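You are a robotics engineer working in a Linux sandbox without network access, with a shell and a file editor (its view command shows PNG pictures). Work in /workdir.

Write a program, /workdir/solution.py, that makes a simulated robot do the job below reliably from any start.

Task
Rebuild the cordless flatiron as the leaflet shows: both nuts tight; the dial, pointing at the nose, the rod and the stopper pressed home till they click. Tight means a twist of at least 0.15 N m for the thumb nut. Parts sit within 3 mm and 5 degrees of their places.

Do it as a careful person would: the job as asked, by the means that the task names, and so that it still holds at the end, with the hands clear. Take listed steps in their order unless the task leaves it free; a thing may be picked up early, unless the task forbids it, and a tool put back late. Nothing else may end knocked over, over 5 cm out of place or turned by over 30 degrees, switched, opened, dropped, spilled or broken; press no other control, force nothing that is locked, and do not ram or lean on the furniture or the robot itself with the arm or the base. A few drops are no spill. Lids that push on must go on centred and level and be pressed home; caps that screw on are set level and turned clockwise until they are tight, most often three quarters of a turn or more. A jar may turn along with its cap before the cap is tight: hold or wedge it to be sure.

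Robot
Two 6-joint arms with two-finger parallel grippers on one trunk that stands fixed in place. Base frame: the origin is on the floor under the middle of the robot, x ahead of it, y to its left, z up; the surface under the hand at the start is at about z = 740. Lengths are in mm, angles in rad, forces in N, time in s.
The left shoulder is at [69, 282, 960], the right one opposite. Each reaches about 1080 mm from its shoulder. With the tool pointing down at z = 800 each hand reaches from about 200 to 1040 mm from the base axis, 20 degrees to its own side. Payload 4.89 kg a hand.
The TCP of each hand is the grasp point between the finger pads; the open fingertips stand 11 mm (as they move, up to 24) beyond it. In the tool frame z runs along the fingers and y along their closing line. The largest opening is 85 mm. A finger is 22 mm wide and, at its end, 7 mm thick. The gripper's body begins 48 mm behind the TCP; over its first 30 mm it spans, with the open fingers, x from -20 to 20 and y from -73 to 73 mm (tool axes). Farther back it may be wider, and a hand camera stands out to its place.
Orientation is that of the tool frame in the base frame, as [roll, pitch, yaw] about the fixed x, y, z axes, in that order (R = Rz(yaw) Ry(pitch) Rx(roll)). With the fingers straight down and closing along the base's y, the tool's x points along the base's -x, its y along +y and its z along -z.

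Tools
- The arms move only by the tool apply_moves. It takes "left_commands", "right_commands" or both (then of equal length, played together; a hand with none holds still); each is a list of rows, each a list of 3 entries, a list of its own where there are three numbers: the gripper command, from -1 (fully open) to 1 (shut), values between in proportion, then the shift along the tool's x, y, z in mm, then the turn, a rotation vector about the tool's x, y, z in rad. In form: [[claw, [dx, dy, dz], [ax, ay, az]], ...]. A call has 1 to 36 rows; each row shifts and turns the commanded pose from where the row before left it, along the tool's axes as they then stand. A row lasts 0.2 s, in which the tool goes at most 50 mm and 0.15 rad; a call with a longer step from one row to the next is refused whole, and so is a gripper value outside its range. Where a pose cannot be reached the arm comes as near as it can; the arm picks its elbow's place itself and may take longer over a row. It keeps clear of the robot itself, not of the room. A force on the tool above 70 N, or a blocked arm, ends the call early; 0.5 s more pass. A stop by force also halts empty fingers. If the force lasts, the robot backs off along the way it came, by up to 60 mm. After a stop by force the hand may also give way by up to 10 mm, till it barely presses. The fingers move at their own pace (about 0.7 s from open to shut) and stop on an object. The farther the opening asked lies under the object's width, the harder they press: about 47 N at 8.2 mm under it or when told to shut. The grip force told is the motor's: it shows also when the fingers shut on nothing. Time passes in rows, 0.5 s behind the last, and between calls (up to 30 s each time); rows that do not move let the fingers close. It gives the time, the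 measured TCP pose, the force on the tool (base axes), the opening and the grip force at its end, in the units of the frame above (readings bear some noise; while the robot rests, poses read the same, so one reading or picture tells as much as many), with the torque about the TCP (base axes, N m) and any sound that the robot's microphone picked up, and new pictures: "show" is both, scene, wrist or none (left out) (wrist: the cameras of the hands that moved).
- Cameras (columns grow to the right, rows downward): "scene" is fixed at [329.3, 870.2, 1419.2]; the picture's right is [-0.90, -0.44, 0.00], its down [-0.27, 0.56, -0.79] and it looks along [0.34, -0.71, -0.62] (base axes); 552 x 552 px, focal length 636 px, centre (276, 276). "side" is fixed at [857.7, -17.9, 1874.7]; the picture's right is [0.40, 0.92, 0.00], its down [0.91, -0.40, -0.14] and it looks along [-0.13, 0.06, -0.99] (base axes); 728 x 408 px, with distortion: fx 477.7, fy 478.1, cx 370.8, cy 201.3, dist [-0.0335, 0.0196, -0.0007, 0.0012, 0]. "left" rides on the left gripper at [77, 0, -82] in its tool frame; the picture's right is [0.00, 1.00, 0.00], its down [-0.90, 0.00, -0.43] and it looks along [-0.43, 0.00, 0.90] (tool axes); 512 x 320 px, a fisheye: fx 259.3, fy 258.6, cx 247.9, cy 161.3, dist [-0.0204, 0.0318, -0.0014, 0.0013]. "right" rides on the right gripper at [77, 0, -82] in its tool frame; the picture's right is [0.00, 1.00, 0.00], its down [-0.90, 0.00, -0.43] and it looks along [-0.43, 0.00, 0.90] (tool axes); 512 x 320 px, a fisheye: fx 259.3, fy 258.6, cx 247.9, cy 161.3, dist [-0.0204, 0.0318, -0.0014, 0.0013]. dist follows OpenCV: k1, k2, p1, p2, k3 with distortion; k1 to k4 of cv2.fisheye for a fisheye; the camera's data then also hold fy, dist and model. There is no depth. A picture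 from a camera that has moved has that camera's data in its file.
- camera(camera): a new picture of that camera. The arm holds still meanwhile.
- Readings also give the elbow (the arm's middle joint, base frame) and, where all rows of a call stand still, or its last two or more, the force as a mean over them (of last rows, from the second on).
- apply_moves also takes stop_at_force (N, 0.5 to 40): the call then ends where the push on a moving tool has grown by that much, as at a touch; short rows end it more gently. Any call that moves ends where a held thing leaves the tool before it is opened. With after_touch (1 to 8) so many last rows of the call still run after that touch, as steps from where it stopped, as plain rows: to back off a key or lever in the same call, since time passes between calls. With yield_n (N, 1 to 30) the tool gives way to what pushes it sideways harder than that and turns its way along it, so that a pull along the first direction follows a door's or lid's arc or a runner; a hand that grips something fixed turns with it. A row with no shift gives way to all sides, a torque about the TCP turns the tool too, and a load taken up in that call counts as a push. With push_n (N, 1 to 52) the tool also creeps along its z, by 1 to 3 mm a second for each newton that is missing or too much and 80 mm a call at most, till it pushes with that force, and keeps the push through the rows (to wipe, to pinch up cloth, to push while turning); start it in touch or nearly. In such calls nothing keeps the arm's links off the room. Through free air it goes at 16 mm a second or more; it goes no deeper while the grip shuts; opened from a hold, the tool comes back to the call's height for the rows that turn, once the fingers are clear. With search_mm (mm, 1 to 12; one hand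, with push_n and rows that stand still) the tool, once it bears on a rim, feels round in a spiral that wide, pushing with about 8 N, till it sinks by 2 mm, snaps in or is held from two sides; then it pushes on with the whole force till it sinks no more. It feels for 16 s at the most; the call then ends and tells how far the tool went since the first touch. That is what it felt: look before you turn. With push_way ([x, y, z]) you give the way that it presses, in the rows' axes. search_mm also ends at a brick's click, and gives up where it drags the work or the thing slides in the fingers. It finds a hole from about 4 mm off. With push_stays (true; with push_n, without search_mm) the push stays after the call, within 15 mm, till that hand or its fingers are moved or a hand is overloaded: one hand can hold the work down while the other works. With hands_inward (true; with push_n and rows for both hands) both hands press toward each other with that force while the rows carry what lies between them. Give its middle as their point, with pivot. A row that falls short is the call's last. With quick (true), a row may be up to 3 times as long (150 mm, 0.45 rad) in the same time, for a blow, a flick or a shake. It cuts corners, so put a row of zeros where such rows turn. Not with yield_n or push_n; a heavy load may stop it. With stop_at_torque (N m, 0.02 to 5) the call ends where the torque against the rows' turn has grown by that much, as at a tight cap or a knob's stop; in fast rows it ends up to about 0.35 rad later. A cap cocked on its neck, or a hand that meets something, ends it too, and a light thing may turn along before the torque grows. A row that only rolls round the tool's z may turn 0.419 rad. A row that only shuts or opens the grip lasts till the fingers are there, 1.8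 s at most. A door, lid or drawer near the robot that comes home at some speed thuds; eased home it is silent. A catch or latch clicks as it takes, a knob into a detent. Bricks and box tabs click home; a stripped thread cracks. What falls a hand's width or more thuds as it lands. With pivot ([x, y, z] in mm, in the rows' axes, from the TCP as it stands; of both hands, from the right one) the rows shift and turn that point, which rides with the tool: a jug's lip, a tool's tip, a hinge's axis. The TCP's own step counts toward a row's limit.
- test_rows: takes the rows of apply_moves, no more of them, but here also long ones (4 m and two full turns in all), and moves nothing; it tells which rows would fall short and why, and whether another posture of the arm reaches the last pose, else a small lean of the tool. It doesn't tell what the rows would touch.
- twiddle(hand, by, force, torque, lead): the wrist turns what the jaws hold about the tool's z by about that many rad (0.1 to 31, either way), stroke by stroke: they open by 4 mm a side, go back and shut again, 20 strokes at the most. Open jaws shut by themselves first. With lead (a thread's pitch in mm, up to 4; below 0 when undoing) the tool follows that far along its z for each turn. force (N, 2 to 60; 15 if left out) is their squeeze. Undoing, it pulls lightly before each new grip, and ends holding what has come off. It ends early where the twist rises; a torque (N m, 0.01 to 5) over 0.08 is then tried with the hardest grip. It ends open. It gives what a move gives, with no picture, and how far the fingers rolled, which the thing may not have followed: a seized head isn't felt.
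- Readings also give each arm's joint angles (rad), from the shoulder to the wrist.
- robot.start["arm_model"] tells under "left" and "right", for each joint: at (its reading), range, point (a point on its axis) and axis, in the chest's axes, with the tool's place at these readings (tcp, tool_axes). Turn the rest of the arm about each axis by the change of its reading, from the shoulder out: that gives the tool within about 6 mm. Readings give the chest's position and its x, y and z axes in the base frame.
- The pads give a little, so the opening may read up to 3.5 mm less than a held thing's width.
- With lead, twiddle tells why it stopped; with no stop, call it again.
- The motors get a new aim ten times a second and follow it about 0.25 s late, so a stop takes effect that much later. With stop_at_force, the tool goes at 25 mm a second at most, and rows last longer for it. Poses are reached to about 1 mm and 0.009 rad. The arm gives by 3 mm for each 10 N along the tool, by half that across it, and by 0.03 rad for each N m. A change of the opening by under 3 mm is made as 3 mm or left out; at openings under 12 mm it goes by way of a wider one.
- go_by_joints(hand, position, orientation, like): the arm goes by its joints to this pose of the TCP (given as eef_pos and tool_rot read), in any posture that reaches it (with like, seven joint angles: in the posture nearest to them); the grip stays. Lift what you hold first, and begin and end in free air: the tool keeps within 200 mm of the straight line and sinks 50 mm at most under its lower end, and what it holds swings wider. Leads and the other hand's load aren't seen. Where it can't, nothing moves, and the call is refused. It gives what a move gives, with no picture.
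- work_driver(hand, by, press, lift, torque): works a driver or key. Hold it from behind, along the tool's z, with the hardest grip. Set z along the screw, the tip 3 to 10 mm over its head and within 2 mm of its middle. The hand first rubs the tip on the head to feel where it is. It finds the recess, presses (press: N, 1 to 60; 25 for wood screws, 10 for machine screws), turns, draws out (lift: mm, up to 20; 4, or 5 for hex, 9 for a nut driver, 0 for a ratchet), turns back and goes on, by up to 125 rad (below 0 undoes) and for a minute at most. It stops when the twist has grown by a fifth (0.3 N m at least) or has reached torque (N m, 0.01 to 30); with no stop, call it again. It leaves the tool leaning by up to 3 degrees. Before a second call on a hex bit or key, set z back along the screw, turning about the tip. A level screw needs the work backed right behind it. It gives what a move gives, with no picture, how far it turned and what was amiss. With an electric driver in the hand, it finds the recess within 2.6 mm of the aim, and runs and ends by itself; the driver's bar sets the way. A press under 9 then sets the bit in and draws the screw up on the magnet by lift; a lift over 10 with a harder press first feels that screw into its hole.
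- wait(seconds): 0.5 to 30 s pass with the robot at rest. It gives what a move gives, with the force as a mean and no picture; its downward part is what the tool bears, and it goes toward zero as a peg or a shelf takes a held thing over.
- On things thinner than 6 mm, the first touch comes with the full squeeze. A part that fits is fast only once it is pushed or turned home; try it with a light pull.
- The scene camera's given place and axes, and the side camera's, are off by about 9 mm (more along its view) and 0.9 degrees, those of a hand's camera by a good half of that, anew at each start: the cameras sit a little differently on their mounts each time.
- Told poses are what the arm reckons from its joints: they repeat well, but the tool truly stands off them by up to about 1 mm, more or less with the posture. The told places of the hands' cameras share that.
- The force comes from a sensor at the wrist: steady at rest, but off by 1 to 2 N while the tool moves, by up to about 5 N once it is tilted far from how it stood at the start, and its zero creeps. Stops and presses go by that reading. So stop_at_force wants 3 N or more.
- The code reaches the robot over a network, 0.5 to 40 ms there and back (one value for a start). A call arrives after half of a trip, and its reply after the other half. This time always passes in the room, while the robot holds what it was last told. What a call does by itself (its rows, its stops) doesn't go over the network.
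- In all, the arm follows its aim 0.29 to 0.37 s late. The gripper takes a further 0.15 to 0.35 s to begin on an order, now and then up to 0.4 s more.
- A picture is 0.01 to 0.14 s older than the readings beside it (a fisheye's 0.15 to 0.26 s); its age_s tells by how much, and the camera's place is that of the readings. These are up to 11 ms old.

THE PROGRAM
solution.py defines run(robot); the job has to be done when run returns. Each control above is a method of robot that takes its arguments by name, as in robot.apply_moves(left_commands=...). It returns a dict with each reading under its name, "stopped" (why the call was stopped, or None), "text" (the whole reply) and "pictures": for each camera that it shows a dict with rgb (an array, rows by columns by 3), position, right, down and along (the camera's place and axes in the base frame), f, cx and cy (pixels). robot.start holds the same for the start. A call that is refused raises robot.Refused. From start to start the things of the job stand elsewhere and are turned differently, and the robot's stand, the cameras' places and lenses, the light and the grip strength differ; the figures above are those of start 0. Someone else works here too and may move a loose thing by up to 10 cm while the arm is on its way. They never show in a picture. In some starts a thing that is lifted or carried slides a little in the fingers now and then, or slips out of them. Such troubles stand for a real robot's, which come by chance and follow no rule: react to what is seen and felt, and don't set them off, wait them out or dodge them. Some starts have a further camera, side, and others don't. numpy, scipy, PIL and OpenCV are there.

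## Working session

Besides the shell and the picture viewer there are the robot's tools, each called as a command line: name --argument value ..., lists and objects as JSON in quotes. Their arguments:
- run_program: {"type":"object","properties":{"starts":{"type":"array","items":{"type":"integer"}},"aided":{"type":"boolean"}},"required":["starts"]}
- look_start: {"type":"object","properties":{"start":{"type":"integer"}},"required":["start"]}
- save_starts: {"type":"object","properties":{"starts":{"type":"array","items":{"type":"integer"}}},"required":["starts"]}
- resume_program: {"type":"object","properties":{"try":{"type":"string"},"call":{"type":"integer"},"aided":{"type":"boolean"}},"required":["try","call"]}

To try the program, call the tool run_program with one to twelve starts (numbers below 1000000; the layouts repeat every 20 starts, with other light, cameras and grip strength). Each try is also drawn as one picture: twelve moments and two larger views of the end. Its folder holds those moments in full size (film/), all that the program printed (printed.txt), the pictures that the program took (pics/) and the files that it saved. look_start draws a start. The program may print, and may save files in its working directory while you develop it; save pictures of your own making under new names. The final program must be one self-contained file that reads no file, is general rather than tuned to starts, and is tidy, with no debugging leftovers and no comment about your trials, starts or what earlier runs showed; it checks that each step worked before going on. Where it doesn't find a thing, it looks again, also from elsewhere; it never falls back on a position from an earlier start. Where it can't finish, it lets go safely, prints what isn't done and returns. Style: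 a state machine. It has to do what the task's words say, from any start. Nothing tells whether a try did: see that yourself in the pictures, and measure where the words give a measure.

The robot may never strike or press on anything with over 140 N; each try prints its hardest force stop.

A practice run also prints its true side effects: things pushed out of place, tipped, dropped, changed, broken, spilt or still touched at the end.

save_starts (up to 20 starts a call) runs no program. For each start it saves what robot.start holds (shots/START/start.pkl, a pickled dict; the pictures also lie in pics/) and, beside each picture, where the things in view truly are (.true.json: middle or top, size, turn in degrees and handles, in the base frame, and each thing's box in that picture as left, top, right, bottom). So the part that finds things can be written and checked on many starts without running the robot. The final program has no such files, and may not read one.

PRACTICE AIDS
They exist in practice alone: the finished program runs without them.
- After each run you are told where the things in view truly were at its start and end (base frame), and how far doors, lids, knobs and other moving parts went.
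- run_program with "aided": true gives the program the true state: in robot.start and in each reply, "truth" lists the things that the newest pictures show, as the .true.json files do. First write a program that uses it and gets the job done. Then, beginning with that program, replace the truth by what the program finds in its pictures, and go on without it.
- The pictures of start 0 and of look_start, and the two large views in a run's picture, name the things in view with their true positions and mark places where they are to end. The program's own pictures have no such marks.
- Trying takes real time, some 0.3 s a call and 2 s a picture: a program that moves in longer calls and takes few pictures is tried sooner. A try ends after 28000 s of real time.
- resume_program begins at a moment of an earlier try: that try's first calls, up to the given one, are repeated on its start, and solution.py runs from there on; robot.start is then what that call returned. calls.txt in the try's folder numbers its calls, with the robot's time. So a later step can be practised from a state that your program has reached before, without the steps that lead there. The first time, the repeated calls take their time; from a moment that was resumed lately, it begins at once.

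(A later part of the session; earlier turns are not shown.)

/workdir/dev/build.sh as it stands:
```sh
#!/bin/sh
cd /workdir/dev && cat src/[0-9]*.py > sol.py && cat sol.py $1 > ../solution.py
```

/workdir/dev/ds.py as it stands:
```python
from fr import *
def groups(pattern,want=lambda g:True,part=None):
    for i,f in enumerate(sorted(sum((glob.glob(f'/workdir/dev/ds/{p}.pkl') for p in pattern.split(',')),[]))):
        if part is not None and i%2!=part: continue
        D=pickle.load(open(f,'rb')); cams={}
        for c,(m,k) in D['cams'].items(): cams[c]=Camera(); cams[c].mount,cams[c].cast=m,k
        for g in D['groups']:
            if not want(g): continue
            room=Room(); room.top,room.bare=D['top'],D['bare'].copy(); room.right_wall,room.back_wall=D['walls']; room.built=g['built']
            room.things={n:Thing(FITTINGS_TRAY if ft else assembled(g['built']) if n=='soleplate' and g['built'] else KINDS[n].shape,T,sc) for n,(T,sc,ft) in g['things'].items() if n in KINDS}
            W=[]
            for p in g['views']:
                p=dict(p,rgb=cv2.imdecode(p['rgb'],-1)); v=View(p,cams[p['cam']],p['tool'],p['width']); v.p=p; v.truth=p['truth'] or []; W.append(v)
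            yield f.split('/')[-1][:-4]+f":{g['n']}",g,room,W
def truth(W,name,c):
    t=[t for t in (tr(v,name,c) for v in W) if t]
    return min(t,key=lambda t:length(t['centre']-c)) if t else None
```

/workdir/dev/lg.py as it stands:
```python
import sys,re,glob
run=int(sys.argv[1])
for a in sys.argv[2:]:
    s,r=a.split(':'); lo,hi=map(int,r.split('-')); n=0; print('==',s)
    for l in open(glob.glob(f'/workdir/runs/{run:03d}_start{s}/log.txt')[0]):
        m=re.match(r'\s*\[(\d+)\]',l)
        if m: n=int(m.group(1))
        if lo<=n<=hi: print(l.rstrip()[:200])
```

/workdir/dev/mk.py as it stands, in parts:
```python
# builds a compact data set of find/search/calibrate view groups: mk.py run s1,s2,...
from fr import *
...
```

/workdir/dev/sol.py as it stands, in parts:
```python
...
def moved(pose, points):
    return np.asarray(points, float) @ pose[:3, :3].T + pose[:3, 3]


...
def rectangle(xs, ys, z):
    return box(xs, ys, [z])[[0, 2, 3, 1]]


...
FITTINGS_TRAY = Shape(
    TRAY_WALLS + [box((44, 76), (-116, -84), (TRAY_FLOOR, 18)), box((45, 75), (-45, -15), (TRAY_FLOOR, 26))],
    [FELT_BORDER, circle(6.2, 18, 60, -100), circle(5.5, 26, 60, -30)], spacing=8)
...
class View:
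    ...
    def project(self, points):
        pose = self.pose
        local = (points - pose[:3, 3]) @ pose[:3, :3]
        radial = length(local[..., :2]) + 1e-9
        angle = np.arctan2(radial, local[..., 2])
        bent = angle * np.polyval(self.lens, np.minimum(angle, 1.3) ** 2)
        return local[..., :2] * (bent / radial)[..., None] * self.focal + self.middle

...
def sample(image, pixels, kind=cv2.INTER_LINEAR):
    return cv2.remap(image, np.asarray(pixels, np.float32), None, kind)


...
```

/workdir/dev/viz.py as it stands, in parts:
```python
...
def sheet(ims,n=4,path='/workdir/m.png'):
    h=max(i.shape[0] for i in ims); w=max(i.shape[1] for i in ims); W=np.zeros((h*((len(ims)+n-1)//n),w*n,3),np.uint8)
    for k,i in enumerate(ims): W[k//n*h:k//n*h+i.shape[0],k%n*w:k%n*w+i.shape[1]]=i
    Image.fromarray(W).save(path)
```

```bash
cd /workdir/dev; sh build.sh drop.py; cp -r src src_012; python -c "import ast;ast.parse(open('/workdir/solution.py').read())"; cat sm.py
```

```text
# short summary of a run's logs
import sys,glob,re
for d in sorted(glob.glob(f'/workdir/runs/{int(sys.argv[1]):03d}_*'),key=lambda d:int(d.split('start')[1])):
    L=open(d+'/log.txt').read().split('\n'); st=''; out=[]; iron=None; tw=[]
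    for l in L:
        if l.startswith('['): st=l; tag=re.sub(r' t=.*cpu=\d+','',l)
        elif 'SETBACK' in l: out.append(tag+': '+re.sub(r'stopped in row \d+ \(\w+ hand\): |; the commanded.*','',l.split(None,2)[2])[:110])
        elif 'search_mm' in l: out.append(tag+': search '+(re.search(r'touch: (\[.*?\])',l) or [0,''])[1])
        elif 'plan SET_DOWN' in l and 'soleplate' not in st: out.append(tag+': stage '+l.split()[3])
        elif 'plan NUDGE' in l: out.append(tag+': nudge')
        elif 'thud' in l or 'crack' in l or 'Error' in l: out.append(tag+': '+l[l.find('heard'):][:20] if 'heard' in l else l)
        elif "'by'" in l: tw.append(re.search(r'rolled: (\S+)',l)[1][:4]+('T' if 'asked for' in l else '!' if 'stopped' in l else ''))
        elif l.startswith('  iron'):
            import numpy as np; p=np.array(re.search(r'\[(.*?)\]',l)[1].split(),float)
            if iron is not None and np.abs(p-iron).max()>4: out.append(tag+f': iron moved {(p-iron).round()[:2]}')
            iron=p
    print('==',d.split('_')[1],st,'twiddle',' '.join(tw)); prev=None
    for o in out[:int(sys.argv[2]) if len(sys.argv)>2 else 9]: print('  ',o)
```

run_program --starts '[312,313,314,315,316,317,318,319,303,305,308,309]' --aided true

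```text
start 312: the program ran to its end; ended at 1483 s after 709 calls; force stops 0; side effects: none; picture: runs/012_start312/film.png
truly, at the start (base frame, mm): soleplate middle [655.0, 25.0, 795.0], turned -23.0 degrees; steam gasket middle [569.0, -312.0, 751.0], turned 30.0 degrees; iron skirt middle [628.0, 263.0, 759.0], turned 4.0 degrees; water tank middle [554.0, 373.0, 773.0], turned 4.0 degrees; heel block middle [564.0, 484.0, 767.0], turned -159.0 degrees; iron handle middle [776.0, -279.0, 754.0], turned 96.0 degrees; thermostat dial middle [610.0, -251.0, 752.0], turned 167.0 degrees; thumb nut middle [578.0, -180.0, 748.0], turned 110.0 degrees; thumb nut middle [728.0, -382.0, 754.0], turned 112.0 degrees; anti-scale rod middle [620.0, -324.0, 754.0], turned 56.0 degrees; filler stopper middle [517.0, -423.0, 749.0], turned -103.0 degrees; housing tray middle [624.0, 313.0, 745.0], turned -86.0 degrees; fittings tray middle [678.0, -305.0, 753.0], turned -82.0 degrees
truly, at the end (base frame, mm): soleplate middle [601.0, -3.0, 795.0], turned -2.0 degrees; steam gasket middle [581.0, -3.0, 755.0], turned 48.0 degrees; iron skirt middle [602.0, -3.0, 763.0], turned -1.0 degrees; water tank middle [550.0, -2.0, 797.0], turned -2.0 degrees; heel block middle [700.0, -6.0, 797.0], turned 180.0 degrees; iron handle middle [627.0, -4.0, 833.0], turned -1.0 degrees; thermostat dial middle [640.0, -4.0, 777.0], turned 0.0 degrees; thumb nut middle [700.0, -6.0, 849.0], turned 110.0 degrees; thumb nut middle [553.0, -2.0, 849.0], turned 76.0 degrees; anti-scale rod middle [581.0, -3.0, 831.0], turned 176.0 degrees; filler stopper middle [521.0, -1.0, 801.0], turned 140.0 degrees; housing tray middle [624.0, 313.0, 745.0], turned -86.0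 degrees; fittings tray middle [678.0, -305.0, 753.0], turned -82.0 degrees
The iron is rebuilt: both nuts are tight; the dial, the stopper and the rod have clicked.

start 313: the program ran to its end; ended at 444 s after 259 calls; force stops 0; side effects: none; picture: runs/012_start313/film.png
truly, at the start (base frame, mm): soleplate middle [831.0, 56.0, 795.0], turned 82.0 degrees; steam gasket middle [659.0, -268.0, 751.0], turned -123.0 degrees; iron skirt middle [797.0, 319.0, 759.0], turned 12.0 degrees; water tank middle [708.0, 418.0, 773.0], turned 12.0 degrees; heel block middle [782.0, 459.0, 773.0], turned -166.0 degrees; iron handle middle [873.0, -230.0, 754.0], turned -75.0 degrees; thermostat dial middle [730.0, -199.0, 752.0], turned -75.0 degrees; thumb nut middle [714.0, -268.0, 754.0], turned 113.0 degrees; thumb nut middle [807.0, -388.0, 748.0], turned 12.0 degrees; anti-scale rod middle [821.0, -316.0, 754.0], turned -89.0 degrees; filler stopper middle [695.0, -383.0, 755.0], turned -116.0 degrees; fittings tray middle [776.0, -255.0, 753.0], turned -75.0 degrees; housing tray middle [785.0, 368.0, 745.0], turned -78.0 degrees
truly, at the end (base frame, mm): soleplate middle [600.0, 1.0, 795.0], turned 1.0 degrees; steam gasket middle [579.0, 1.0, 755.0], turned -110.0 degrees; iron skirt middle [651.0, 196.0, 762.0], turned 18.0 degrees; water tank middle [708.0, 418.0, 773.0], turned 12.0 degrees; heel block middle [782.0, 459.0, 773.0], turned -166.0 degrees; iron handle middle [873.0, -230.0, 754.0], turned -75.0 degrees; thermostat dial middle [730.0, -199.0, 752.0], turned -75.0 degrees; thumb nut middle [714.0, -268.0, 754.0], turned 113.0 degrees; thumb nut middle [807.0, -388.0, 748.0], turned 12.0 degrees; anti-scale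 rod middle [821.0, -316.0, 754.0], turned -89.0 degrees; filler stopper middle [695.0, -383.0, 755.0], turned -116.0 degrees
Not done: skirt, dial, heel block, tank, handle, front nut, rear nut, stopper, rod (the left arm stopped on its way: DROPPED at [ 69. 159.  82.]).

start 314: the program ran to its end; ended at 1545 s after 803 calls; force stops 0; side effects: none; picture: runs/012_start314/film.png
truly, at the start (base frame, mm): soleplate middle [739.0, -56.0, 795.0], turned -24.0 degrees; steam gasket middle [666.0, -399.0, 751.0], turned 80.0 degrees; iron skirt middle [750.0, 207.0, 759.0], turned 10.0 degrees; water tank middle [746.0, 347.0, 773.0], turned 5.0 degrees; heel block middle [810.0, 474.0, 767.0], turned 128.0 degrees; iron handle middle [885.0, -327.0, 754.0], turned -75.0 degrees; thermostat dial middle [742.0, -297.0, 752.0], turned -75.0 degrees; thumb nut middle [737.0, -385.0, 754.0], turned 14.0 degrees; thumb nut middle [824.0, -363.0, 754.0], turned -103.0 degrees; anti-scale rod middle [800.0, -462.0, 756.0], turned 146.0 degrees; filler stopper middle [690.0, -463.0, 755.0], turned 20.0 degrees; housing tray middle [741.0, 256.0, 745.0], turned -80.0 degrees; fittings tray middle [788.0, -352.0, 753.0], turned -75.0 degrees
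truly, at the end (base frame, mm): soleplate middle [601.0, -25.0, 795.0], turned -1.0 degrees; steam gasket middle [581.0, -25.0, 755.0], turned 114.0 degrees; iron skirt middle [603.0, -25.0, 763.0], turned -1.0 degrees; water tank middle [551.0, -25.0, 797.0], turned 0.0 degrees; heel block middle [701.0, -26.0, 797.0], turned 179.0 degrees; iron handle middle [627.0, -25.0, 833.0], turned 0.0 degrees; thermostat dial middle [640.0, -25.0, 777.0], turned 0.0 degrees; thumb nut middle [553.0, -24.0, 849.0], turned -17.0 degrees; thumb nut middle [700.0, -26.0, 849.0], turned 121.0 degrees; anti-scale rod middle [582.0, -25.0, 831.0], turned -171.0 degrees; filler stopper middle [705.0, -474.0, 755.0], turned 12.0 degrees
given up: stopper
The iron is rebuilt: both nuts are tight; the dial, the stopper and the rod have clicked.

start 315: the program ran to its end; ended at 1644 s after 856 calls; force stops 0; side effects: none; picture: runs/012_start315/film.png
truly, at the start (base frame, mm): soleplate middle [758.0, 6.0, 795.0], turned 106.0 degrees; steam gasket middle [670.0, -344.0, 751.0], turned 31.0 degrees; iron skirt middle [794.0, 261.0, 759.0], turned 12.0 degrees; water tank middle [705.0, 360.0, 773.0], turned 12.0 degrees; heel block middle [697.0, 452.0, 767.0], turned 132.0 degrees; iron handle middle [879.0, -289.0, 754.0], turned -78.0 degrees; thermostat dial middle [712.0, -255.0, 752.0], turned 15.0 degrees; thumb nut middle [774.0, -215.0, 754.0], turned -67.0 degrees; thumb nut middle [815.0, -303.0, 754.0], turned -78.0 degrees; anti-scale rod middle [770.0, -317.0, 754.0], turned 7.0 degrees; filler stopper middle [678.0, -439.0, 755.0], turned -106.0 degrees; fittings tray middle [781.0, -310.0, 753.0], turned -78.0 degrees
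truly, at the end (base frame, mm): soleplate middle [601.0, 1.0, 795.0], turned 2.0 degrees; steam gasket middle [582.0, 1.0, 755.0], turned 74.0 degrees; iron skirt middle [603.0, 1.0, 763.0], turned 2.0 degrees; water tank middle [551.0, 0.0, 797.0], turned 1.0 degrees; heel block middle [701.0, 3.0, 797.0], turned 2.0 degrees; iron handle middle [627.0, 2.0, 833.0], turned 2.0 degrees; thermostat dial middle [640.0, 2.0, 777.0], turned 2.0 degrees; thumb nut middle [700.0, 4.0, 849.0], turned -48.0 degrees; thumb nut middle [553.0, 0.0, 849.0], turned -104.0 degrees; anti-scale rod middle [582.0, 0.0, 831.0], turned 149.0 degrees; filler stopper middle [522.0, -1.0, 801.0], turned 153.0 degrees
The iron is rebuilt: both nuts are tight; the dial, the stopper and the rod have clicked.

start 316: the program ran to its end; ended at 1225 s after 579 calls; force stops 0; side effects: none; picture: runs/012_start316/film.png
truly, at the start (base frame, mm): soleplate middle [756.0, 101.0, 795.0], turned -2.0 degrees; steam gasket middle [710.0, -286.0, 751.0], turned -58.0 degrees; iron skirt middle [839.0, 319.0, 759.0], turned 13.0 degrees; water tank middle [748.0, 416.0, 773.0], turned 13.0 degrees; heel block middle [846.0, 441.0, 773.0], turned 77.0 degrees; iron handle middle [931.0, -229.0, 754.0], turned -81.0 degrees; thermostat dial middle [792.0, -185.0, 752.0], turned -81.0 degrees; thumb nut middle [828.0, -265.0, 754.0], turned -70.0 degrees; thumb nut middle [830.0, -146.0, 754.0], turned -120.0 degrees; anti-scale rod middle [773.0, -256.0, 754.0], turned -46.0 degrees; filler stopper middle [761.0, -291.0, 755.0], turned 36.0 degrees; housing tray middle [827.0, 367.0, 745.0], turned -77.0 degrees
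truly, at the end (base frame, mm): soleplate middle [601.0, 0.0, 795.0], turned 0.0 degrees; steam gasket middle [581.0, 0.0, 755.0], turned -53.0 degrees; iron skirt middle [602.0, 0.0, 763.0], turned -1.0 degrees; water tank middle [551.0, 0.0, 797.0], turned -1.0 degrees; heel block middle [700.0, -1.0, 797.0], turned -1.0 degrees; iron handle middle [627.0, -1.0, 833.0], turned -1.0 degrees; thermostat dial middle [640.0, -1.0, 777.0], turned 0.0 degrees; thumb nut middle [700.0, -1.0, 849.0], turned -35.0 degrees; thumb nut middle [553.0, 0.0, 849.0], turned -160.0 degrees; anti-scale rod middle [582.0, 0.0, 831.0], turned 14.0 degrees; filler stopper middle [521.0, 1.0, 801.0], turned 172.0 degrees
The iron is rebuilt: both nuts are tight; the dial, the stopper and the rod have clicked.

start 317: the program ran to its end; ended at 1696 s after 863 calls; force stops 0; side effects: none; picture: runs/012_start317/film.png
truly, at the start (base frame, mm): soleplate middle [645.0, 42.0, 795.0], turned 133.0 degrees; steam gasket middle [566.0, -232.0, 751.0], turned -83.0 degrees; iron skirt middle [714.0, 311.0, 759.0], turned 12.0 degrees; water tank middle [625.0, 410.0, 773.0], turned 12.0 degrees; heel block middle [572.0, 493.0, 767.0], turned -132.0 degrees; iron handle middle [774.0, -276.0, 754.0], turned -83.0 degrees; thermostat dial middle [637.0, -228.0, 752.0], turned -83.0 degrees; thumb nut middle [596.0, -293.0, 754.0], turned 34.0 degrees; thumb nut middle [628.0, -317.0, 754.0], turned -136.0 degrees; anti-scale rod middle [705.0, -347.0, 754.0], turned -38.0 degrees; filler stopper middle [588.0, -321.0, 755.0], turned 87.0 degrees; housing tray middle [703.0, 360.0, 745.0], turned -78.0 degrees; fittings tray middle [675.0, -288.0, 753.0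], turned -83.0 degrees
truly, at the end (base frame, mm): soleplate middle [602.0, 1.0, 795.0], turned 0.0 degrees; steam gasket middle [582.0, 1.0, 755.0], turned -57.0 degrees; iron skirt middle [603.0, 1.0, 763.0], turned 0.0 degrees; water tank middle [551.0, 1.0, 797.0], turned -1.0 degrees; heel block middle [701.0, 1.0, 797.0], turned 180.0 degrees; iron handle middle [628.0, 1.0, 833.0], turned 0.0 degrees; thermostat dial middle [641.0, 1.0, 777.0], turned 1.0 degrees; thumb nut middle [554.0, 1.0, 849.0], turned 80.0 degrees; thumb nut middle [701.0, 1.0, 849.0], turned 176.0 degrees; anti-scale rod middle [582.0, 1.0, 831.0], turned -171.0 degrees; filler stopper middle [522.0, 1.0, 801.0], turned -9.0 degrees; fittings tray middle [675.0, -288.0, 753.0], turned -83.0 degrees; housing tray middle [700.0, 356.0, 745.0], turned -76.0 degrees
The iron is rebuilt: both nuts are tight; the dial, the stopper and the rod have clicked.

start 318: the program ran to its end; ended at 1329 s after 660 calls; force stops 0; side effects: none; picture: runs/012_start318/film.png
truly, at the start (base frame, mm): soleplate middle [599.0, -39.0, 795.0], turned 70.0 degrees; steam gasket middle [497.0, -382.0, 751.0], turned -57.0 degrees; iron skirt middle [644.0, 211.0, 759.0], turned 12.0 degrees; water tank middle [555.0, 310.0, 773.0], turned 12.0 degrees; heel block middle [554.0, 395.0, 767.0], turned -69.0 degrees; iron handle middle [730.0, -339.0, 754.0], turned -78.0 degrees; thermostat dial middle [582.0, -352.0, 752.0], turned -3.0 degrees; thumb nut middle [587.0, -268.0, 754.0], turned -97.0 degrees; thumb nut middle [637.0, -463.0, 754.0], turned -180.0 degrees; anti-scale rod middle [676.0, -390.0, 754.0], turned 67.0 degrees; filler stopper middle [516.0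, -469.0, 755.0], turned -62.0 degrees; housing tray middle [633.0, 260.0, 745.0], turned -78.0 degrees; fittings tray middle [632.0, -360.0, 753.0], turned -78.0 degrees; leaflet middle [876.0, -50.0, 873.0], turned -90.0 degrees
truly, at the end (base frame, mm): soleplate middle [584.0, -18.0, 795.0], turned 1.0 degrees; steam gasket middle [564.0, -18.0, 755.0], turned 52.0 degrees; iron skirt middle [585.0, -18.0, 763.0], turned 0.0 degrees; water tank middle [534.0, -18.0, 797.0], turned 0.0 degrees; heel block middle [684.0, -17.0, 797.0], turned 180.0 degrees; iron handle middle [610.0, -17.0, 833.0], turned 1.0 degrees; thermostat dial middle [623.0, -17.0, 777.0], turned 0.0 degrees; thumb nut middle [536.0, -18.0, 849.0], turned -46.0 degrees; thumb nut middle [683.0, -17.0, 849.0], turned 140.0 degrees; anti-scale rod middle [565.0, -18.0, 831.0], turned -171.0 degrees; filler stopper middle [504.0, -18.0, 801.0], turned 128.0 degrees; fittings tray middle [632.0, -360.0, 753.0], turned -78.0 degrees; housing tray middle [633.0, 260.0, 745.0], turned -78.0 degrees; pink napkin middle [355.0, 681.0, 760.0], its own corners [[352.0, 669.0, 740.0], [341.0, 628.0, 741.0], [415.0, 624.0, 741.0], [378.0, 756.0, 741.0]], 20% lying open; yellow napkin middle [545.0, 638.0, 754.0], its own corners [[605.0, 729.0, 752.0], [556.0, 674.0, 741.0], [474.0, 528.0, 742.0], [518.0, 703.0, 741.0]], 29% lying open
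The iron is rebuilt: both nuts are tight; the dial, the stopper and the rod have clicked.

start 319: the program ran to its end; ended at 1418 s after 709 calls; force stops 0; side effects: none; picture: runs/012_start319/film.png
truly, at the start (base frame, mm): soleplate middle [735.0, 40.0, 795.0], turned -95.0 degrees; steam gasket middle [591.0, -390.0, 751.0], turned 136.0 degrees; iron skirt middle [725.0, 318.0, 759.0], turned 8.0 degrees; water tank middle [643.0, 422.0, 773.0], turned 8.0 degrees; heel block middle [782.0, 442.0, 773.0], turned -82.0 degrees; iron handle middle [802.0, -237.0, 754.0], turned -78.0 degrees; thermostat dial middle [648.0, -202.0, 752.0], turned -91.0 degrees; thumb nut middle [700.0, -165.0, 754.0], turned 77.0 degrees; thumb nut middle [656.0, -128.0, 748.0], turned -13.0 degrees; anti-scale rod middle [675.0, -353.0, 754.0], turned 72.0 degrees; filler stopper middle [630.0, -273.0, 755.0], turned 133.0 degrees; housing tray middle [717.0, 367.0, 745.0], turned -82.0 degrees; fittings tray middle [704.0, -258.0, 753.0], turned -78.0 degrees
truly, at the end (base frame, mm): soleplate middle [603.0, 7.0, 795.0], turned -2.0 degrees; iron skirt middle [604.0, 7.0, 763.0], turned -2.0 degrees; water tank middle [553.0, 9.0, 797.0], turned -2.0 degrees; heel block middle [703.0, 4.0, 797.0], turned 178.0 degrees; iron handle middle [629.0, 6.0, 833.0], turned -1.0 degrees; thermostat dial middle [642.0, 6.0, 777.0], turned -2.0 degrees; thumb nut middle [555.0, 8.0, 849.0], turned -48.0 degrees; thumb nut middle [702.0, 4.0, 849.0], turned 93.0 degrees; anti-scale rod middle [584.0, 7.0, 831.0], turned 169.0 degrees; filler stopper middle [523.0, 10.0, 801.0], turned 91.0 degrees
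The iron is rebuilt: both nuts are tight; the dial, the stopper and the rod have clicked.

start 303: the program ran to its end; ended at 1371 s after 696 calls; force stops 0; side effects: none; picture: runs/012_start303/film.png
truly, at the start (base frame, mm): soleplate middle [786.0, -41.0, 795.0], turned -12.0 degrees; steam gasket middle [720.0, -266.0, 751.0], turned -74.0 degrees; iron skirt middle [844.0, 261.0, 759.0], turned 12.0 degrees; water tank middle [755.0, 360.0, 773.0], turned 12.0 degrees; heel block middle [740.0, 475.0, 767.0], turned 39.0 degrees; iron handle middle [932.0, -278.0, 754.0], turned -74.0 degrees; thermostat dial middle [803.0, -320.0, 752.0], turned -53.0 degrees; thumb nut middle [698.0, -183.0, 748.0], turned 84.0 degrees; thumb nut middle [996.0, -239.0, 748.0], turned 10.0 degrees; anti-scale rod middle [786.0, -439.0, 756.0], turned 58.0 degrees; filler stopper middle [731.0, -405.0, 757.0], turned 118.0 degrees; housing tray middle [833.0, 310.0, 745.0], turned -78.0 degrees
truly, at the end (base frame, mm): soleplate middle [599.0, 1.0, 795.0], turned -1.0 degrees; steam gasket middle [579.0, 1.0, 755.0], turned -23.0 degrees; iron skirt middle [601.0, 1.0, 763.0], turned -1.0 degrees; water tank middle [549.0, 2.0, 797.0], turned -1.0 degrees; heel block middle [699.0, -1.0, 797.0], turned -1.0 degrees; iron handle middle [625.0, 0.0, 833.0], turned -1.0 degrees; thermostat dial middle [638.0, 0.0, 777.0], turned 0.0 degrees; thumb nut middle [551.0, 1.0, 849.0], turned 107.0 degrees; thumb nut middle [698.0, -1.0, 849.0], turned -65.0 degrees; anti-scale rod middle [580.0, 1.0, 831.0], turned -155.0 degrees; filler stopper middle [520.0, 2.0, 801.0], turned 28.0 degrees
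The iron is rebuilt: both nuts are tight; the dial, the stopper and the rod have clicked.

start 305: the program ran to its end; ended at 1280 s after 608 calls; force stops 0; side effects: none; picture: runs/012_start305/film.png
truly, at the start (base frame, mm): soleplate middle [727.0, -50.0, 795.0], turned 113.0 degrees; steam gasket middle [646.0, -369.0, 751.0], turned -3.0 degrees; iron skirt middle [765.0, 220.0, 759.0], turned -179.0 degrees; water tank middle [672.0, 432.0, 767.0], turned -15.0 degrees; heel block middle [790.0, 326.0, 773.0], turned 50.0 degrees; iron handle middle [874.0, -351.0, 754.0], turned -82.0 degrees; thermostat dial middle [724.0, -388.0, 752.0], turned 20.0 degrees; thumb nut middle [714.0, -274.0, 754.0], turned 37.0 degrees; thumb nut middle [802.0, -394.0, 754.0], turned 71.0 degrees; anti-scale rod middle [808.0, -469.0, 754.0], turned 143.0 degrees; filler stopper middle [665.0, -417.0, 755.0], turned 84.0 degrees; fittings tray middle [775.0, -365.0, 753.0], turned -82.0 degrees
truly, at the end (base frame, mm): soleplate middle [601.0, -6.0, 795.0], turned 2.0 degrees; steam gasket middle [581.0, -7.0, 755.0], turned 85.0 degrees; iron skirt middle [602.0, -6.0, 763.0], turned 3.0 degrees; water tank middle [551.0, -8.0, 797.0], turned 3.0 degrees; heel block middle [700.0, -2.0, 797.0], turned 4.0 degrees; iron handle middle [627.0, -5.0, 833.0], turned 2.0 degrees; thermostat dial middle [640.0, -4.0, 777.0], turned 2.0 degrees; thumb nut middle [700.0, -2.0, 849.0], turned -18.0 degrees; thumb nut middle [553.0, -8.0, 849.0], turned 54.0 degrees; anti-scale rod middle [581.0, -7.0, 831.0], turned -172.0 degrees; filler stopper middle [521.0, -10.0, 801.0], turned -13.0 degrees
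The iron is rebuilt: both nuts are tight; the dial, the stopper and the rod have clicked.

start 308: the program ran to its end; ended at 1502 s after 754 calls; force stops 0; side effects: none; picture: runs/012_start308/film.png
truly, at the start (base frame, mm): soleplate middle [824.0, -28.0, 795.0], turned 13.0 degrees; steam gasket middle [736.0, -354.0, 751.0], turned -4.0 degrees; iron skirt middle [844.0, 261.0, 759.0], turned 12.0 degrees; water tank middle [755.0, 360.0, 773.0], turned 12.0 degrees; heel block middle [740.0, 514.0, 767.0], turned -169.0 degrees; iron handle middle [930.0, -277.0, 754.0], turned -73.0 degrees; thermostat dial middle [755.0, -174.0, 746.0], turned 8.0 degrees; thumb nut middle [802.0, -326.0, 754.0], turned 120.0 degrees; thumb nut middle [792.0, -379.0, 754.0], turned -57.0 degrees; anti-scale rod middle [866.0, -318.0, 754.0], turned -154.0 degrees; filler stopper middle [753.0, -304.0, 755.0], turned -2.0 degrees; housing tray middle [833.0, 310.0, 745.0], turned -78.0 degrees
truly, at the end (base frame, mm): soleplate middle [603.0, 0.0, 795.0], turned 0.0 degrees; steam gasket middle [583.0, 0.0, 755.0], turned -6.0 degrees; iron skirt middle [604.0, 1.0, 763.0], turned 0.0 degrees; water tank middle [553.0, 1.0, 797.0], turned 0.0 degrees; heel block middle [702.0, 0.0, 797.0], turned 0.0 degrees; iron handle middle [629.0, 1.0, 833.0], turned 0.0 degrees; thermostat dial middle [642.0, 0.0, 777.0], turned -1.0 degrees; thumb nut middle [555.0, 1.0, 849.0], turned -19.0 degrees; thumb nut middle [702.0, 0.0, 849.0], turned 30.0 degrees; anti-scale rod middle [584.0, 0.0, 831.0], turned -83.0 degrees; filler stopper middle [523.0, 1.0, 801.0], turned -137.0 degrees
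The iron is rebuilt: both nuts are tight; the dial, the stopper and the rod have clicked.

start 309: the program ran to its end; ended at 2185 s after 1154 calls; force stops 0; side effects: none; picture: runs/012_start309/film.png
truly, at the start (base frame, mm): soleplate middle [653.0, 18.0, 795.0], turned 145.0 degrees; steam gasket middle [561.0, -358.0, 751.0], turned 170.0 degrees; iron skirt middle [694.0, 261.0, 759.0], turned 12.0 degrees; water tank middle [729.0, 406.0, 773.0], turned -168.0 degrees; heel block middle [567.0, 455.0, 767.0], turned 12.0 degrees; iron handle middle [776.0, -311.0, 754.0], turned -78.0 degrees; thermostat dial middle [623.0, -267.0, 752.0], turned 5.0 degrees; thumb nut middle [678.0, -316.0, 754.0], turned -109.0 degrees; thumb nut middle [631.0, -338.0, 754.0], turned -174.0 degrees; anti-scale rod middle [710.0, -435.0, 756.0], turned 94.0 degrees; filler stopper middle [580.0, -387.0, 755.0], turned -156.0 degrees; fittings tray middle [678.0, -332.0, 753.0], turned -78.0 degrees; housing tray middle [683.0, 310.0, 745.0], turned -78.0 degrees
truly, at the end (base frame, mm): soleplate middle [601.0, 1.0, 795.0], turned 1.0 degrees; steam gasket middle [582.0, 0.0, 755.0], turned -128.0 degrees; iron skirt middle [603.0, 1.0, 763.0], turned 0.0 degrees; water tank middle [551.0, 0.0, 797.0], turned 0.0 degrees; heel block middle [700.0, 2.0, 797.0], turned 0.0 degrees; iron handle middle [627.0, 1.0, 833.0], turned 1.0 degrees; thermostat dial middle [640.0, 1.0, 777.0], turned 1.0 degrees; thumb nut middle [553.0, 0.0, 849.0], turned -131.0 degrees; thumb nut middle [700.0, 2.0, 849.0], turned 62.0 degrees; anti-scale rod middle [529.0, -130.0, 770.0], turned 45.0 degrees; filler stopper middle [522.0, 0.0, 801.0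], turned -135.0 degrees; fittings tray middle [678.0, -332.0, 753.0], turned -78.0 degrees; housing tray middle [683.0, 310.0, 745.0], turned -78.0 degrees
Not done: rod (the rod is nowhere to be seen).
```

```bash
cd /workdir/dev; python sm.py 12 40 | sed -e 's/the right arm stopped on its way: //; s/the left arm stopped on its way: //' | awk '/^==/{p=($2~/313|314|309/); print; next} p' | cut -c1-130
```

```text
== start303 [694] t=1367 cpu=74 FINISH  r twiddle 17.8 15.7 4.39T 17.9 15.7 4.69T
== start305 [606] t=1276 cpu=70 FINISH  r twiddle 17.9 15.7 4.41T 17.9 15.7 4.31T
== start308 [752] t=1498 cpu=82 FINISH  r twiddle 17.8 15.7 4.46T 17.9 15.7 4.81T
== start309 [1153] t=2179 cpu=215 FINISH rod l twiddle 17.8 15.7 4.41T 17.9 15.7 4.60T
   [149] MOUNT dial r: heard: thud | stoppe
   [149] MOUNT dial r: the held thing left the tool
   [155] FIND dial r: (missing)
   [163] PLAN dial r: stage -135
   [181] PLAN dial r: stage -45
   [205] MOUNT dial r: DROPPED at [ 35. -90. 155.]
   [212] FIND dial r: (missing)
   [305] MOUNT tank l: DROPPED at [107. 306.  87.]
   [310] FIND tank l: (missing)
   [353] PLAN handle r: nudge
   [372] MOUNT handle r: DROPPED at [  73. -160.   76.]
   [377] FIND handle r: (missing)
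   [482] MOUNT rear nut r: DROPPED at [147. -90. 157.]
   [489] FIND rear nut r: (missing)
   [497] PLAN rear nut r: stage -135
   [517] PLAN rear nut r: stage -45
   [541] MOUNT rear nut r: the held thing left the tool
   [545] FIND rear nut r: (missing)
   [608] PLAN stopper r: nudge
   [622] PLAN stopper r: stage -135
   [646] MOUNT stopper r: search [-0.4, 0.6, -5.5]
   [682] PLAN rod r: nudge
   [696] PLAN rod r: stage -90
   [726] MOUNT rod r: heard: thud | stoppe
   [726] MOUNT rod r: the held thing left the tool
   [732] FIND rod r: (missing)
   [736] FIND rod r: (missing)
   [748] FIND rod r: (missing)
   [756] FIND rod r: (missing)
   [764] FIND rod r: (missing)
   [772] FIND rod r: (missing)
   [805] FIND rod l: (missing)
   [813] FIND rod l: (missing)
   [827] FIND rod l: (missing)
   [839] FIND rod l: (missing)
   [847] FIND rod l: (missing)
   [855] FIND rod l: (missing)
   [863] FIND rod l: (missing)
   [867] SEARCH rod l: the rod is nowhere to be seen
   [867] CHECK rod l: the rod does not show on the iron
== start312 [707] t=1479 cpu=83 FINISH  r twiddle 17.8 15.7 4.48T 17.9 15.7 5.18T
== start313 [258] t=440 cpu=68 FINISH skirt l twiddle 
   [106] PLAN skirt l: nudge
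   [127] MOUNT skirt l: DROPPED at [ 69. 159.  82.]
   [132] FIND skirt l: (missing)
   [140] PLAN skirt l: nudge
   [152] PLAN skirt l: nudge
   [163] PLAN skirt l: nudge
   [174] PLAN skirt l: nudge
   [185] PLAN skirt l: nudge
   [196] PLAN skirt l: nudge
   [210] PLAN skirt l: nudge
   [222] PLAN skirt l: nudge
   [234] PLAN skirt l: nudge
   [248] PLAN skirt l: nudge
== start314 [801] t=1541 cpu=112 FINISH  r twiddle 17.8 15.7 4.60T 17.9 15.7 6.30T
   [76] PLAN gasket r: nudge
   [97] MOUNT gasket r: DROPPED at [  30. -160.   75.]
   [102] FIND gasket r: (missing)
   [186] MOUNT dial r: the dial has slipped out of the fingers
   [200] CHECK dial r: the dial does not show on the iron
   [205] FIND dial r: (missing)
   [209] FIND dial r: (missing)
   [219] FIND dial r: (missing)
   [233] PLAN dial r: stage 0
   [304] MOUNT heel block l: DROPPED at [219. 401. 129.]
   [309] FIND heel block l: (missing)
   [317] PLAN heel block l: stage 45
   [376] MOUNT tank l: DROPPED at [ 53. 170. 170.]
   [383] FIND tank l: (missing)
   [430] MOUNT handle r: DROPPED at [  77. -161.   76.]
   [435] FIND handle r: (missing)
   [581] PLAN stopper r: nudge
   [592] PLAN stopper r: stage -90
   [592] GRIP stopper r: the fingers met something on their way to the stopper
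   [603] PLAN stopper r: stage -45
   [603] GRIP stopper r: the fingers met something on their way to the stopper
   [617] PLAN stopper r: nudge
   [628] PLAN stopper r: stage -90
   [628] GRIP stopper r: the fingers met something on their way to the stopper
   [642] PLAN stopper r: stage -45
   [642] GRIP stopper r: the fingers met something on their way to the stopper
   [653] PLAN stopper r: nudge
   [665] PLAN stopper r: stage -90
   [665] GRIP stopper r: the fingers met something on their way to the stopper
   [679] PLAN stopper r: stage -45
   [679] GRIP stopper r: the fingers met something on their way to the stopper
   [693] PLAN stopper r: nudge
   [705] PLAN stopper r: stage -90
   [705] GRIP stopper r: the fingers met something on their way to the stopper
   [719] PLAN stopper r: stage -45
   [719] GRIP stopper r: the fingers met something on their way to the stopper
   [719] GRIP stopper r: GIVEN UP
   [728] PLAN rod r: stage 90
   [728] GRIP rod r: the fingers met something on their way to the rod
   [739] PLAN rod r: stage 90
== start315 [854] t=1640 cpu=103 FINISH  r twiddle 17.8 15.7 4.39T 17.9 15.7 4.04T
== start316 [577] t=1220 cpu=59 FINISH  r twiddle 17.8 15.7 4.39T 17.9 15.7 4.69T
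== start317 [861] t=1691 cpu=104 FINISH  r twiddle 17.8 15.7 4.38T 17.9 15.7 4.50T
== start318 [658] t=1324 cpu=70 FINISH  r twiddle 17.8 15.7 4.38T 17.9 15.7 4.85T
== start319 [707] t=1414 cpu=73 FINISH  r twiddle 17.8 15.7 4.38T 17.9 15.7 4.67T
```

```bash
cd /workdir/dev; python lg.py 12 314:575-660 | grep -v "^    \[[0-9]*\]  z\|RECOVER\|PLAN\|SETBACK" | cut -c1-150; python lg.py 12 313:132-200 | grep -v "^    \[[0-9]*\]  z\|RECOVER\|PLAN\|^\[" | cut -c1-150; python lg.py 12 309:710-736 | cut -c1-150; python rv.py 12 314:589-594 313:137-140 313:245-248 309:727-736
```

```text
== 314
[577] t=1208 cpu=74 FIND stopper r
  found [ 691.1 -464.2  755.4] yaw -72.0 tilt 92.0 score 0.58 err [ 1.1 -1.2  0.4] true yaw 20.0 tilt 92
  plan NUDGE from [ 664.2 -457.   776.7] by [ 37.7 -10.1   0. ]
[581] t=1213 cpu=78 NUDGE stopper r
    [584] {'stop_at_force': 5} z 776.1 F [-0.2  0.6 -0.2] w 0.0 g 34.0
    [585] {'stop_at_force': 6} z 776.1 F [-2.1  0.  -0.1] w 0.0 g 34.4
[588] t=1232 cpu=78 FIND stopper r
  found [ 724.7 -474.8  755.4] yaw -77.0 tilt 92.0 score 0.6 err [0.7 0.2 0.4] true yaw 16.0 tilt 92
  plan SET_DOWN pitch -90 cost 2.8 yaw 103.0 lee 0
[592] t=1236 cpu=82 GRIP stopper r
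    [597] {'stop_at_force': 7} z 781.4 F [-1.   0.1  0.7] w 36.5 g 0.0 stopped in row 6:
[599] t=1250 cpu=82 FIND stopper r
  found [ 724.8 -475.3  755.4] yaw -77.0 tilt 92.0 score 0.6 err [ 0.8 -0.3  0.4] true yaw 16.0 tilt 92
  plan SET_DOWN pitch -45 cost 2.1 yaw 103.0 lee 0
[603] t=1254 cpu=85 GRIP stopper r
    [611] {'stop_at_force': 7} z 779.1 F [ 1.   1.6 -0.9] w 36.5 g 0.1 stopped in row 6:
[613] t=1270 cpu=85 FIND stopper r
  found [ 724.3 -475.3  755.4] yaw -77.0 tilt 92.0 score 0.6 err [ 0.3 -0.3  0.4] true yaw 16.0 tilt 92
  plan NUDGE from [ 748.6 -475.3  772.7] by [-24.   0.   0.]
[617] t=1275 cpu=87 NUDGE stopper r
    [620] {'stop_at_force': 5} z 772.9 F [-0.1  0.1 -0.2] w 0.0 g 30.3
    [621] {'stop_at_force': 6} z 772.7 F [-0.4  0.3 -0.1] w 0.0 g 30.3
[624] t=1290 cpu=87 FIND stopper r
  found [ 705.4 -474.5  755.4] yaw -85.0 tilt 92.0 score 0.53 err [ 0.4 -0.5  0.4] true yaw 12.0 tilt 92
  plan SET_DOWN pitch -90 cost 2.8 yaw 95.0 lee 0
[628] t=1294 cpu=90 GRIP stopper r
    [636] {'stop_at_force': 7} z 781.4 F [-0.4  0.5  0.6] w 36.5 g 0.0 stopped in row 6:
[638] t=1309 cpu=90 FIND stopper r
  found [ 705.4 -474.7  755.4] yaw -85.0 tilt 92.0 score 0.63 err [ 0.4 -0.7  0.4] true yaw 12.0 tilt 92
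  plan SET_DOWN pitch -45 cost 2.1 yaw 95.0 lee 0
[642] t=1312 cpu=93 GRIP stopper r
    [647] {'stop_at_force': 7} z 777.4 F [-0.9  0.9 -0.1] w 35.5 g 0.0 stopped in row 6:
[649] t=1325 cpu=93 FIND stopper r
  found [ 705.3 -475.2  755.4] yaw -85.0 tilt 92.0 score 0.57 err [ 0.3 -1.2  0.4] true yaw 12.0 tilt 92
  plan NUDGE from [ 681.8 -481.5  772.7] by [23.2  6.2  0. ]
[653] t=1329 cpu=95 NUDGE stopper r
    [659] {'stop_at_force': 5} z 775.0 F [-0.7  0.2  0.9] w 0.0 g 30.8 stopped in row 7:
== 313
  SETBACK find (missing)
  found [672.2 210.4 762.2] yaw 7.65 tilt 11.04 score 0.7 err [-0.8 -0.6 -1.8] true yaw 8.0 tilt 11
  plan NUDGE from [810.8 210.4 768.9] by [-24.   0.   0.]
    [144] {'stop_at_force': 5} z 768.4 F [0.3 0.  0.8] w 0.0 g 33.3
    [145] {'stop_at_force': 6} z 768.9 F [0.8 0.1 0.1] w 0.0 g 34.1
  found [654.7 197.5 762. ] yaw 12.46 tilt 10.33 score 0.68 err [-1.3 -0.5  0. ] true yaw 12.0 tilt 10
  plan NUDGE from [790.3 161.1 766.1] by [-23.2   6.2   0. ]
    [155] {'stop_at_force': 5} z 765.9 F [ 0.1 -0.1  0.8] w 0.0 g 21.2
    [156] {'stop_at_force': 6} z 765.7 F [0.3 0.  0.4] w 0.0 g 21.7
  found [651.7 196.4 762.2] yaw 16.24 tilt 10.09 score 0.69 err [-1.3 -0.6  0.2] true yaw 16.0 tilt 10
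  plan NUDGE from [786.  160.4 766.6] by [-23.2   6.2   0. ]
    [166] {'stop_at_force': 5} z 766.6 F [0.3 0.1 0.7] w 0.0 g 33.9
    [167] {'stop_at_force': 6} z 766.0 F [0.3 0.3 0.4] w 0.0 g 33.5
  found [651.  196.6 762.1] yaw 16.95 tilt 10.34 score 0.69 err [-1.  -0.4  0.1] true yaw 17.0 tilt 10
  plan NUDGE from [785.  160.7 766.4] by [-23.2   6.2   0. ]
    [177] {'stop_at_force': 5} z 766.2 F [0.3 0.  0.4] w 0.0 g 34.1
    [178] {'stop_at_force': 6} z 765.7 F [0.1 0.6 0.7] w 0.0 g 33.4
  found [650.6 196.3 761.7] yaw 17.47 tilt 10.26 score 0.7 err [-0.4 -0.7 -0.3] true yaw 17.0 tilt 10
  plan NUDGE from [784.4 160.5 766.1] by [-23.2   6.2   0. ]
    [188] {'stop_at_force': 5} z 765.7 F [-0.1  0.4  1.1] w 0.0 g 32.6
    [189] {'stop_at_force': 6} z 765.4 F [ 0.7 -0.1  0.5] w 0.0 g 31.9
  found [650.5 196.4 762. ] yaw 17.52 tilt 10.24 score 0.69 err [-0.5 -0.6  0. ] true yaw 17.0 tilt 10
  plan NUDGE from [784.3 160.6 766.4] by [-23.2   6.2   0. ]
== 309
    [710]  z 767.4 F [ 0.5 -0.4  0.2] w 36.4 g 0.0
    [712]  z 815.0 F [ 0.2 -1.3 -0.1] w 85.3 g 0.0
[712] t=1428 cpu=94 FIND rod r
  found [ 503.9 -149.4  747.9] yaw -1.07 tilt 84.0 score 0.74 err [-0.1  0.6 -0.1] true yaw 83.0 tilt 84
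[716] t=1432 cpu=95 PLAN rod r
  plan MOUNT pitch -45 cost 3.5 yaw -1.07 lee 0
[716] t=1432 cpu=96 GRIP rod r
    [719]  z 803.4 F [ 0.9 -0.2  0.2] w 36.0 g 0.1
    [724] {'stop_at_force': 7} z 767.0 F [ 0.6 -1.1  0.6] w 36.0 g 0.1
    [725]  z 766.9 F [ 0.5 -1.   0.6] w 17.6 g 24.9
[726] t=1445 cpu=96 MOUNT rod r
  load [ 1.2 -0.8 -0.3] r [ 0.1 -0.  -2.7] 0.77 err [ 0.4 -0.6 -0.2] true yaw 43.0 tilt 2
    [729]  z 935.3 F [-1.2 -0.6 -0.4] w 9.7 g 0.1 heard: thud | stopped in row 5: the held thing left the tool
  SETBACK mount the right arm stopped on its way: stopped in row 5 (right hand): the held thing left the tool; the commanded pose is now the measured 
[729] t=1450 cpu=96 RECOVER rod r
    [730]  z 935.4 F [-1.2 -0.5 -0.4] w 35.6 g 0.1
    [732]  z 995.6 F [-1.  -0.3 -0.7] w 85.3 g 0.0
[732] t=1454 cpu=96 FIND rod r
  SETBACK find (missing)
[732] t=1454 cpu=96 SEARCH rod r
[736] t=1460 cpu=97 FIND rod r
  SETBACK find (missing)
```

View /workdir/m.png

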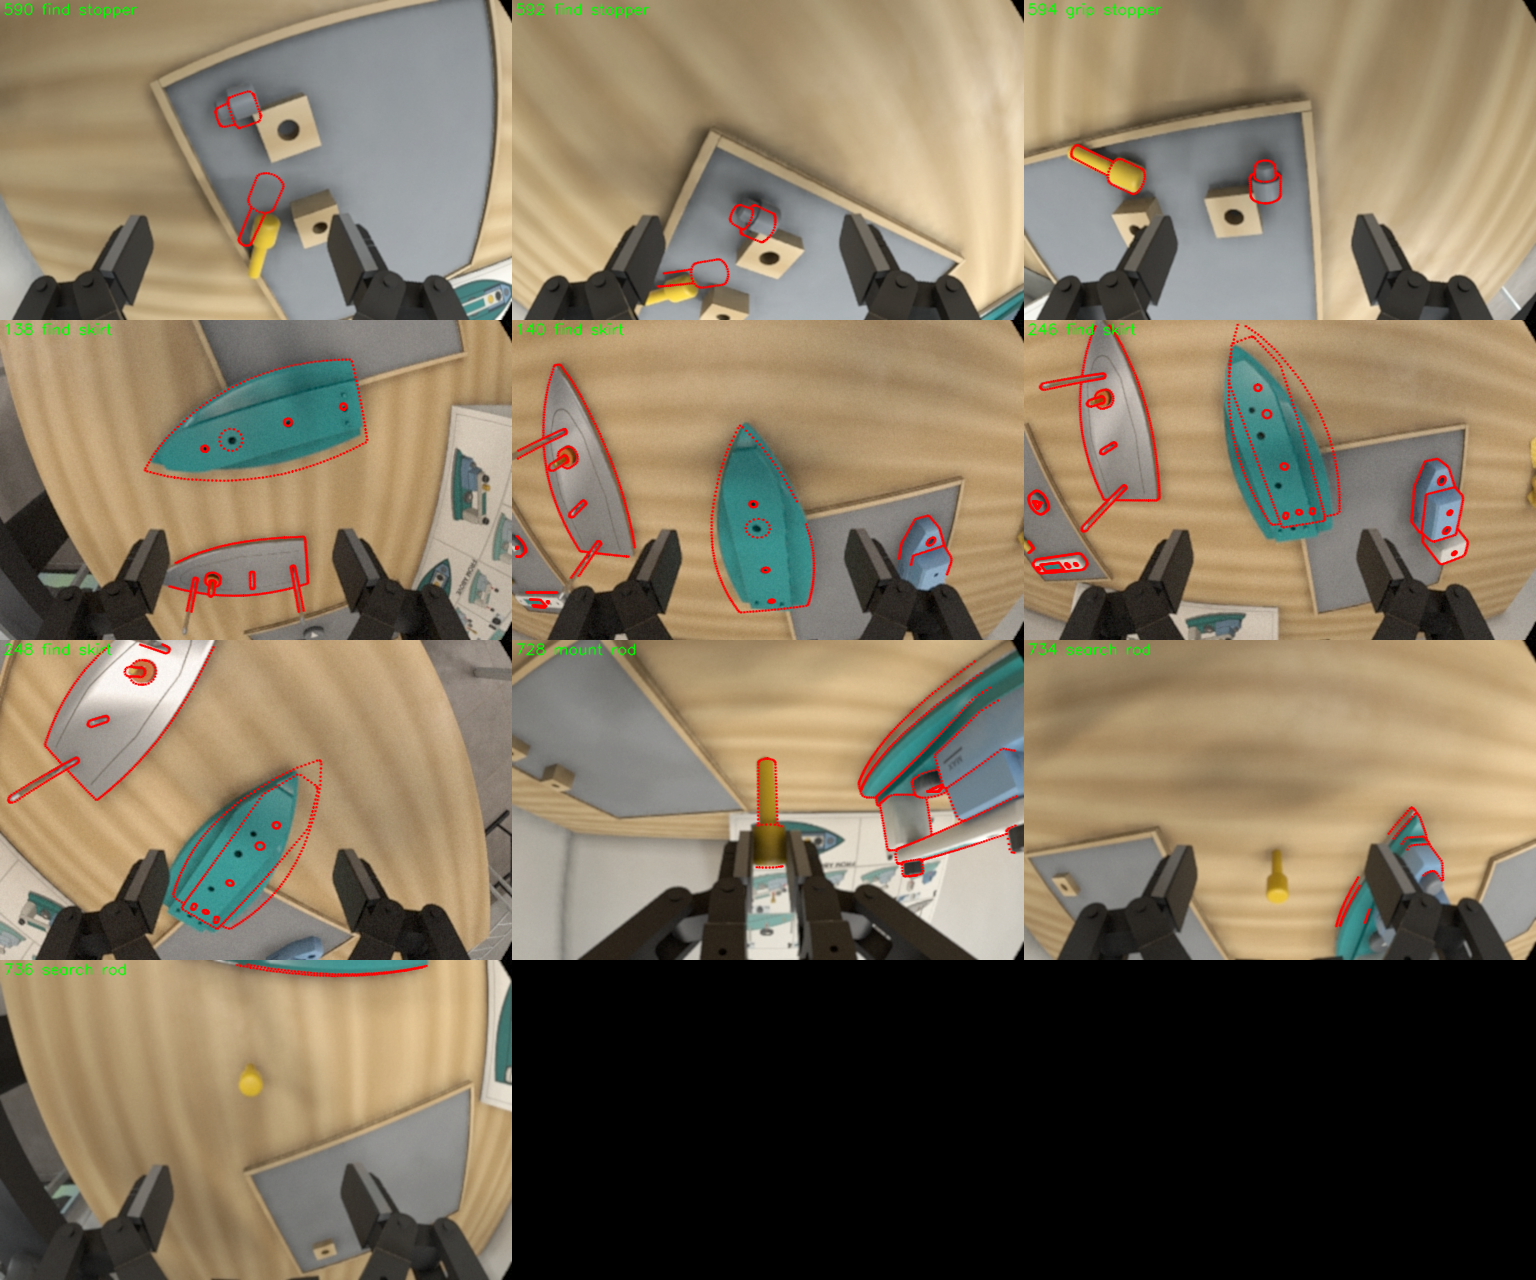

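```bash
cd /workdir/dev; export OMP_NUM_THREADS=1 OPENBLAS_NUM_THREADS=1; (python mk.py 12 312,313,314,315,316,317 & python mk.py 12 318,319,303,305,308,309; wait) >/dev/null; cat > b1.py <<'E'
from ds import *
from rv import sheet
ims=[]; seen=set()
for tag,g,room,W in groups('12_*,11_*',lambda g:g['state']=='calibrate' or g['state']=='find' and g['name']=='gasket'):
    s=tag.split(':')[0]
    if g['state']=='calibrate':
        if W[0].p['cam']=='right': V=W[-6:]
        continue
    if s[-3:] in seen: continue
    seen.add(s[-3:]); tray=[t for t in room.trays if t.shape is FITTINGS_TRAY][0]
    G=np.stack(np.meshgrid(np.arange(-140,140.),np.arange(170,-170.,-1),[22.]),-1)[:,:,0]
    im=np.median([sample(v.rgb,v.project(moved(tray.pose,G))) for v in V],0).astype(np.uint8)
    for (x0,x1),(y0,y1) in(((44,76),(-116,-84)),((45,75),(-45,-15))): cv2.rectangle(im,(140+x0,170-y0),(140+x1,170-y1),(255,0,0))
    cv2.putText(im,s,(3,14),0,.5,(0,255,0),1); ims.append(im)
sheet(ims,5)
E
python b1.py
```

```text
(no output)
```

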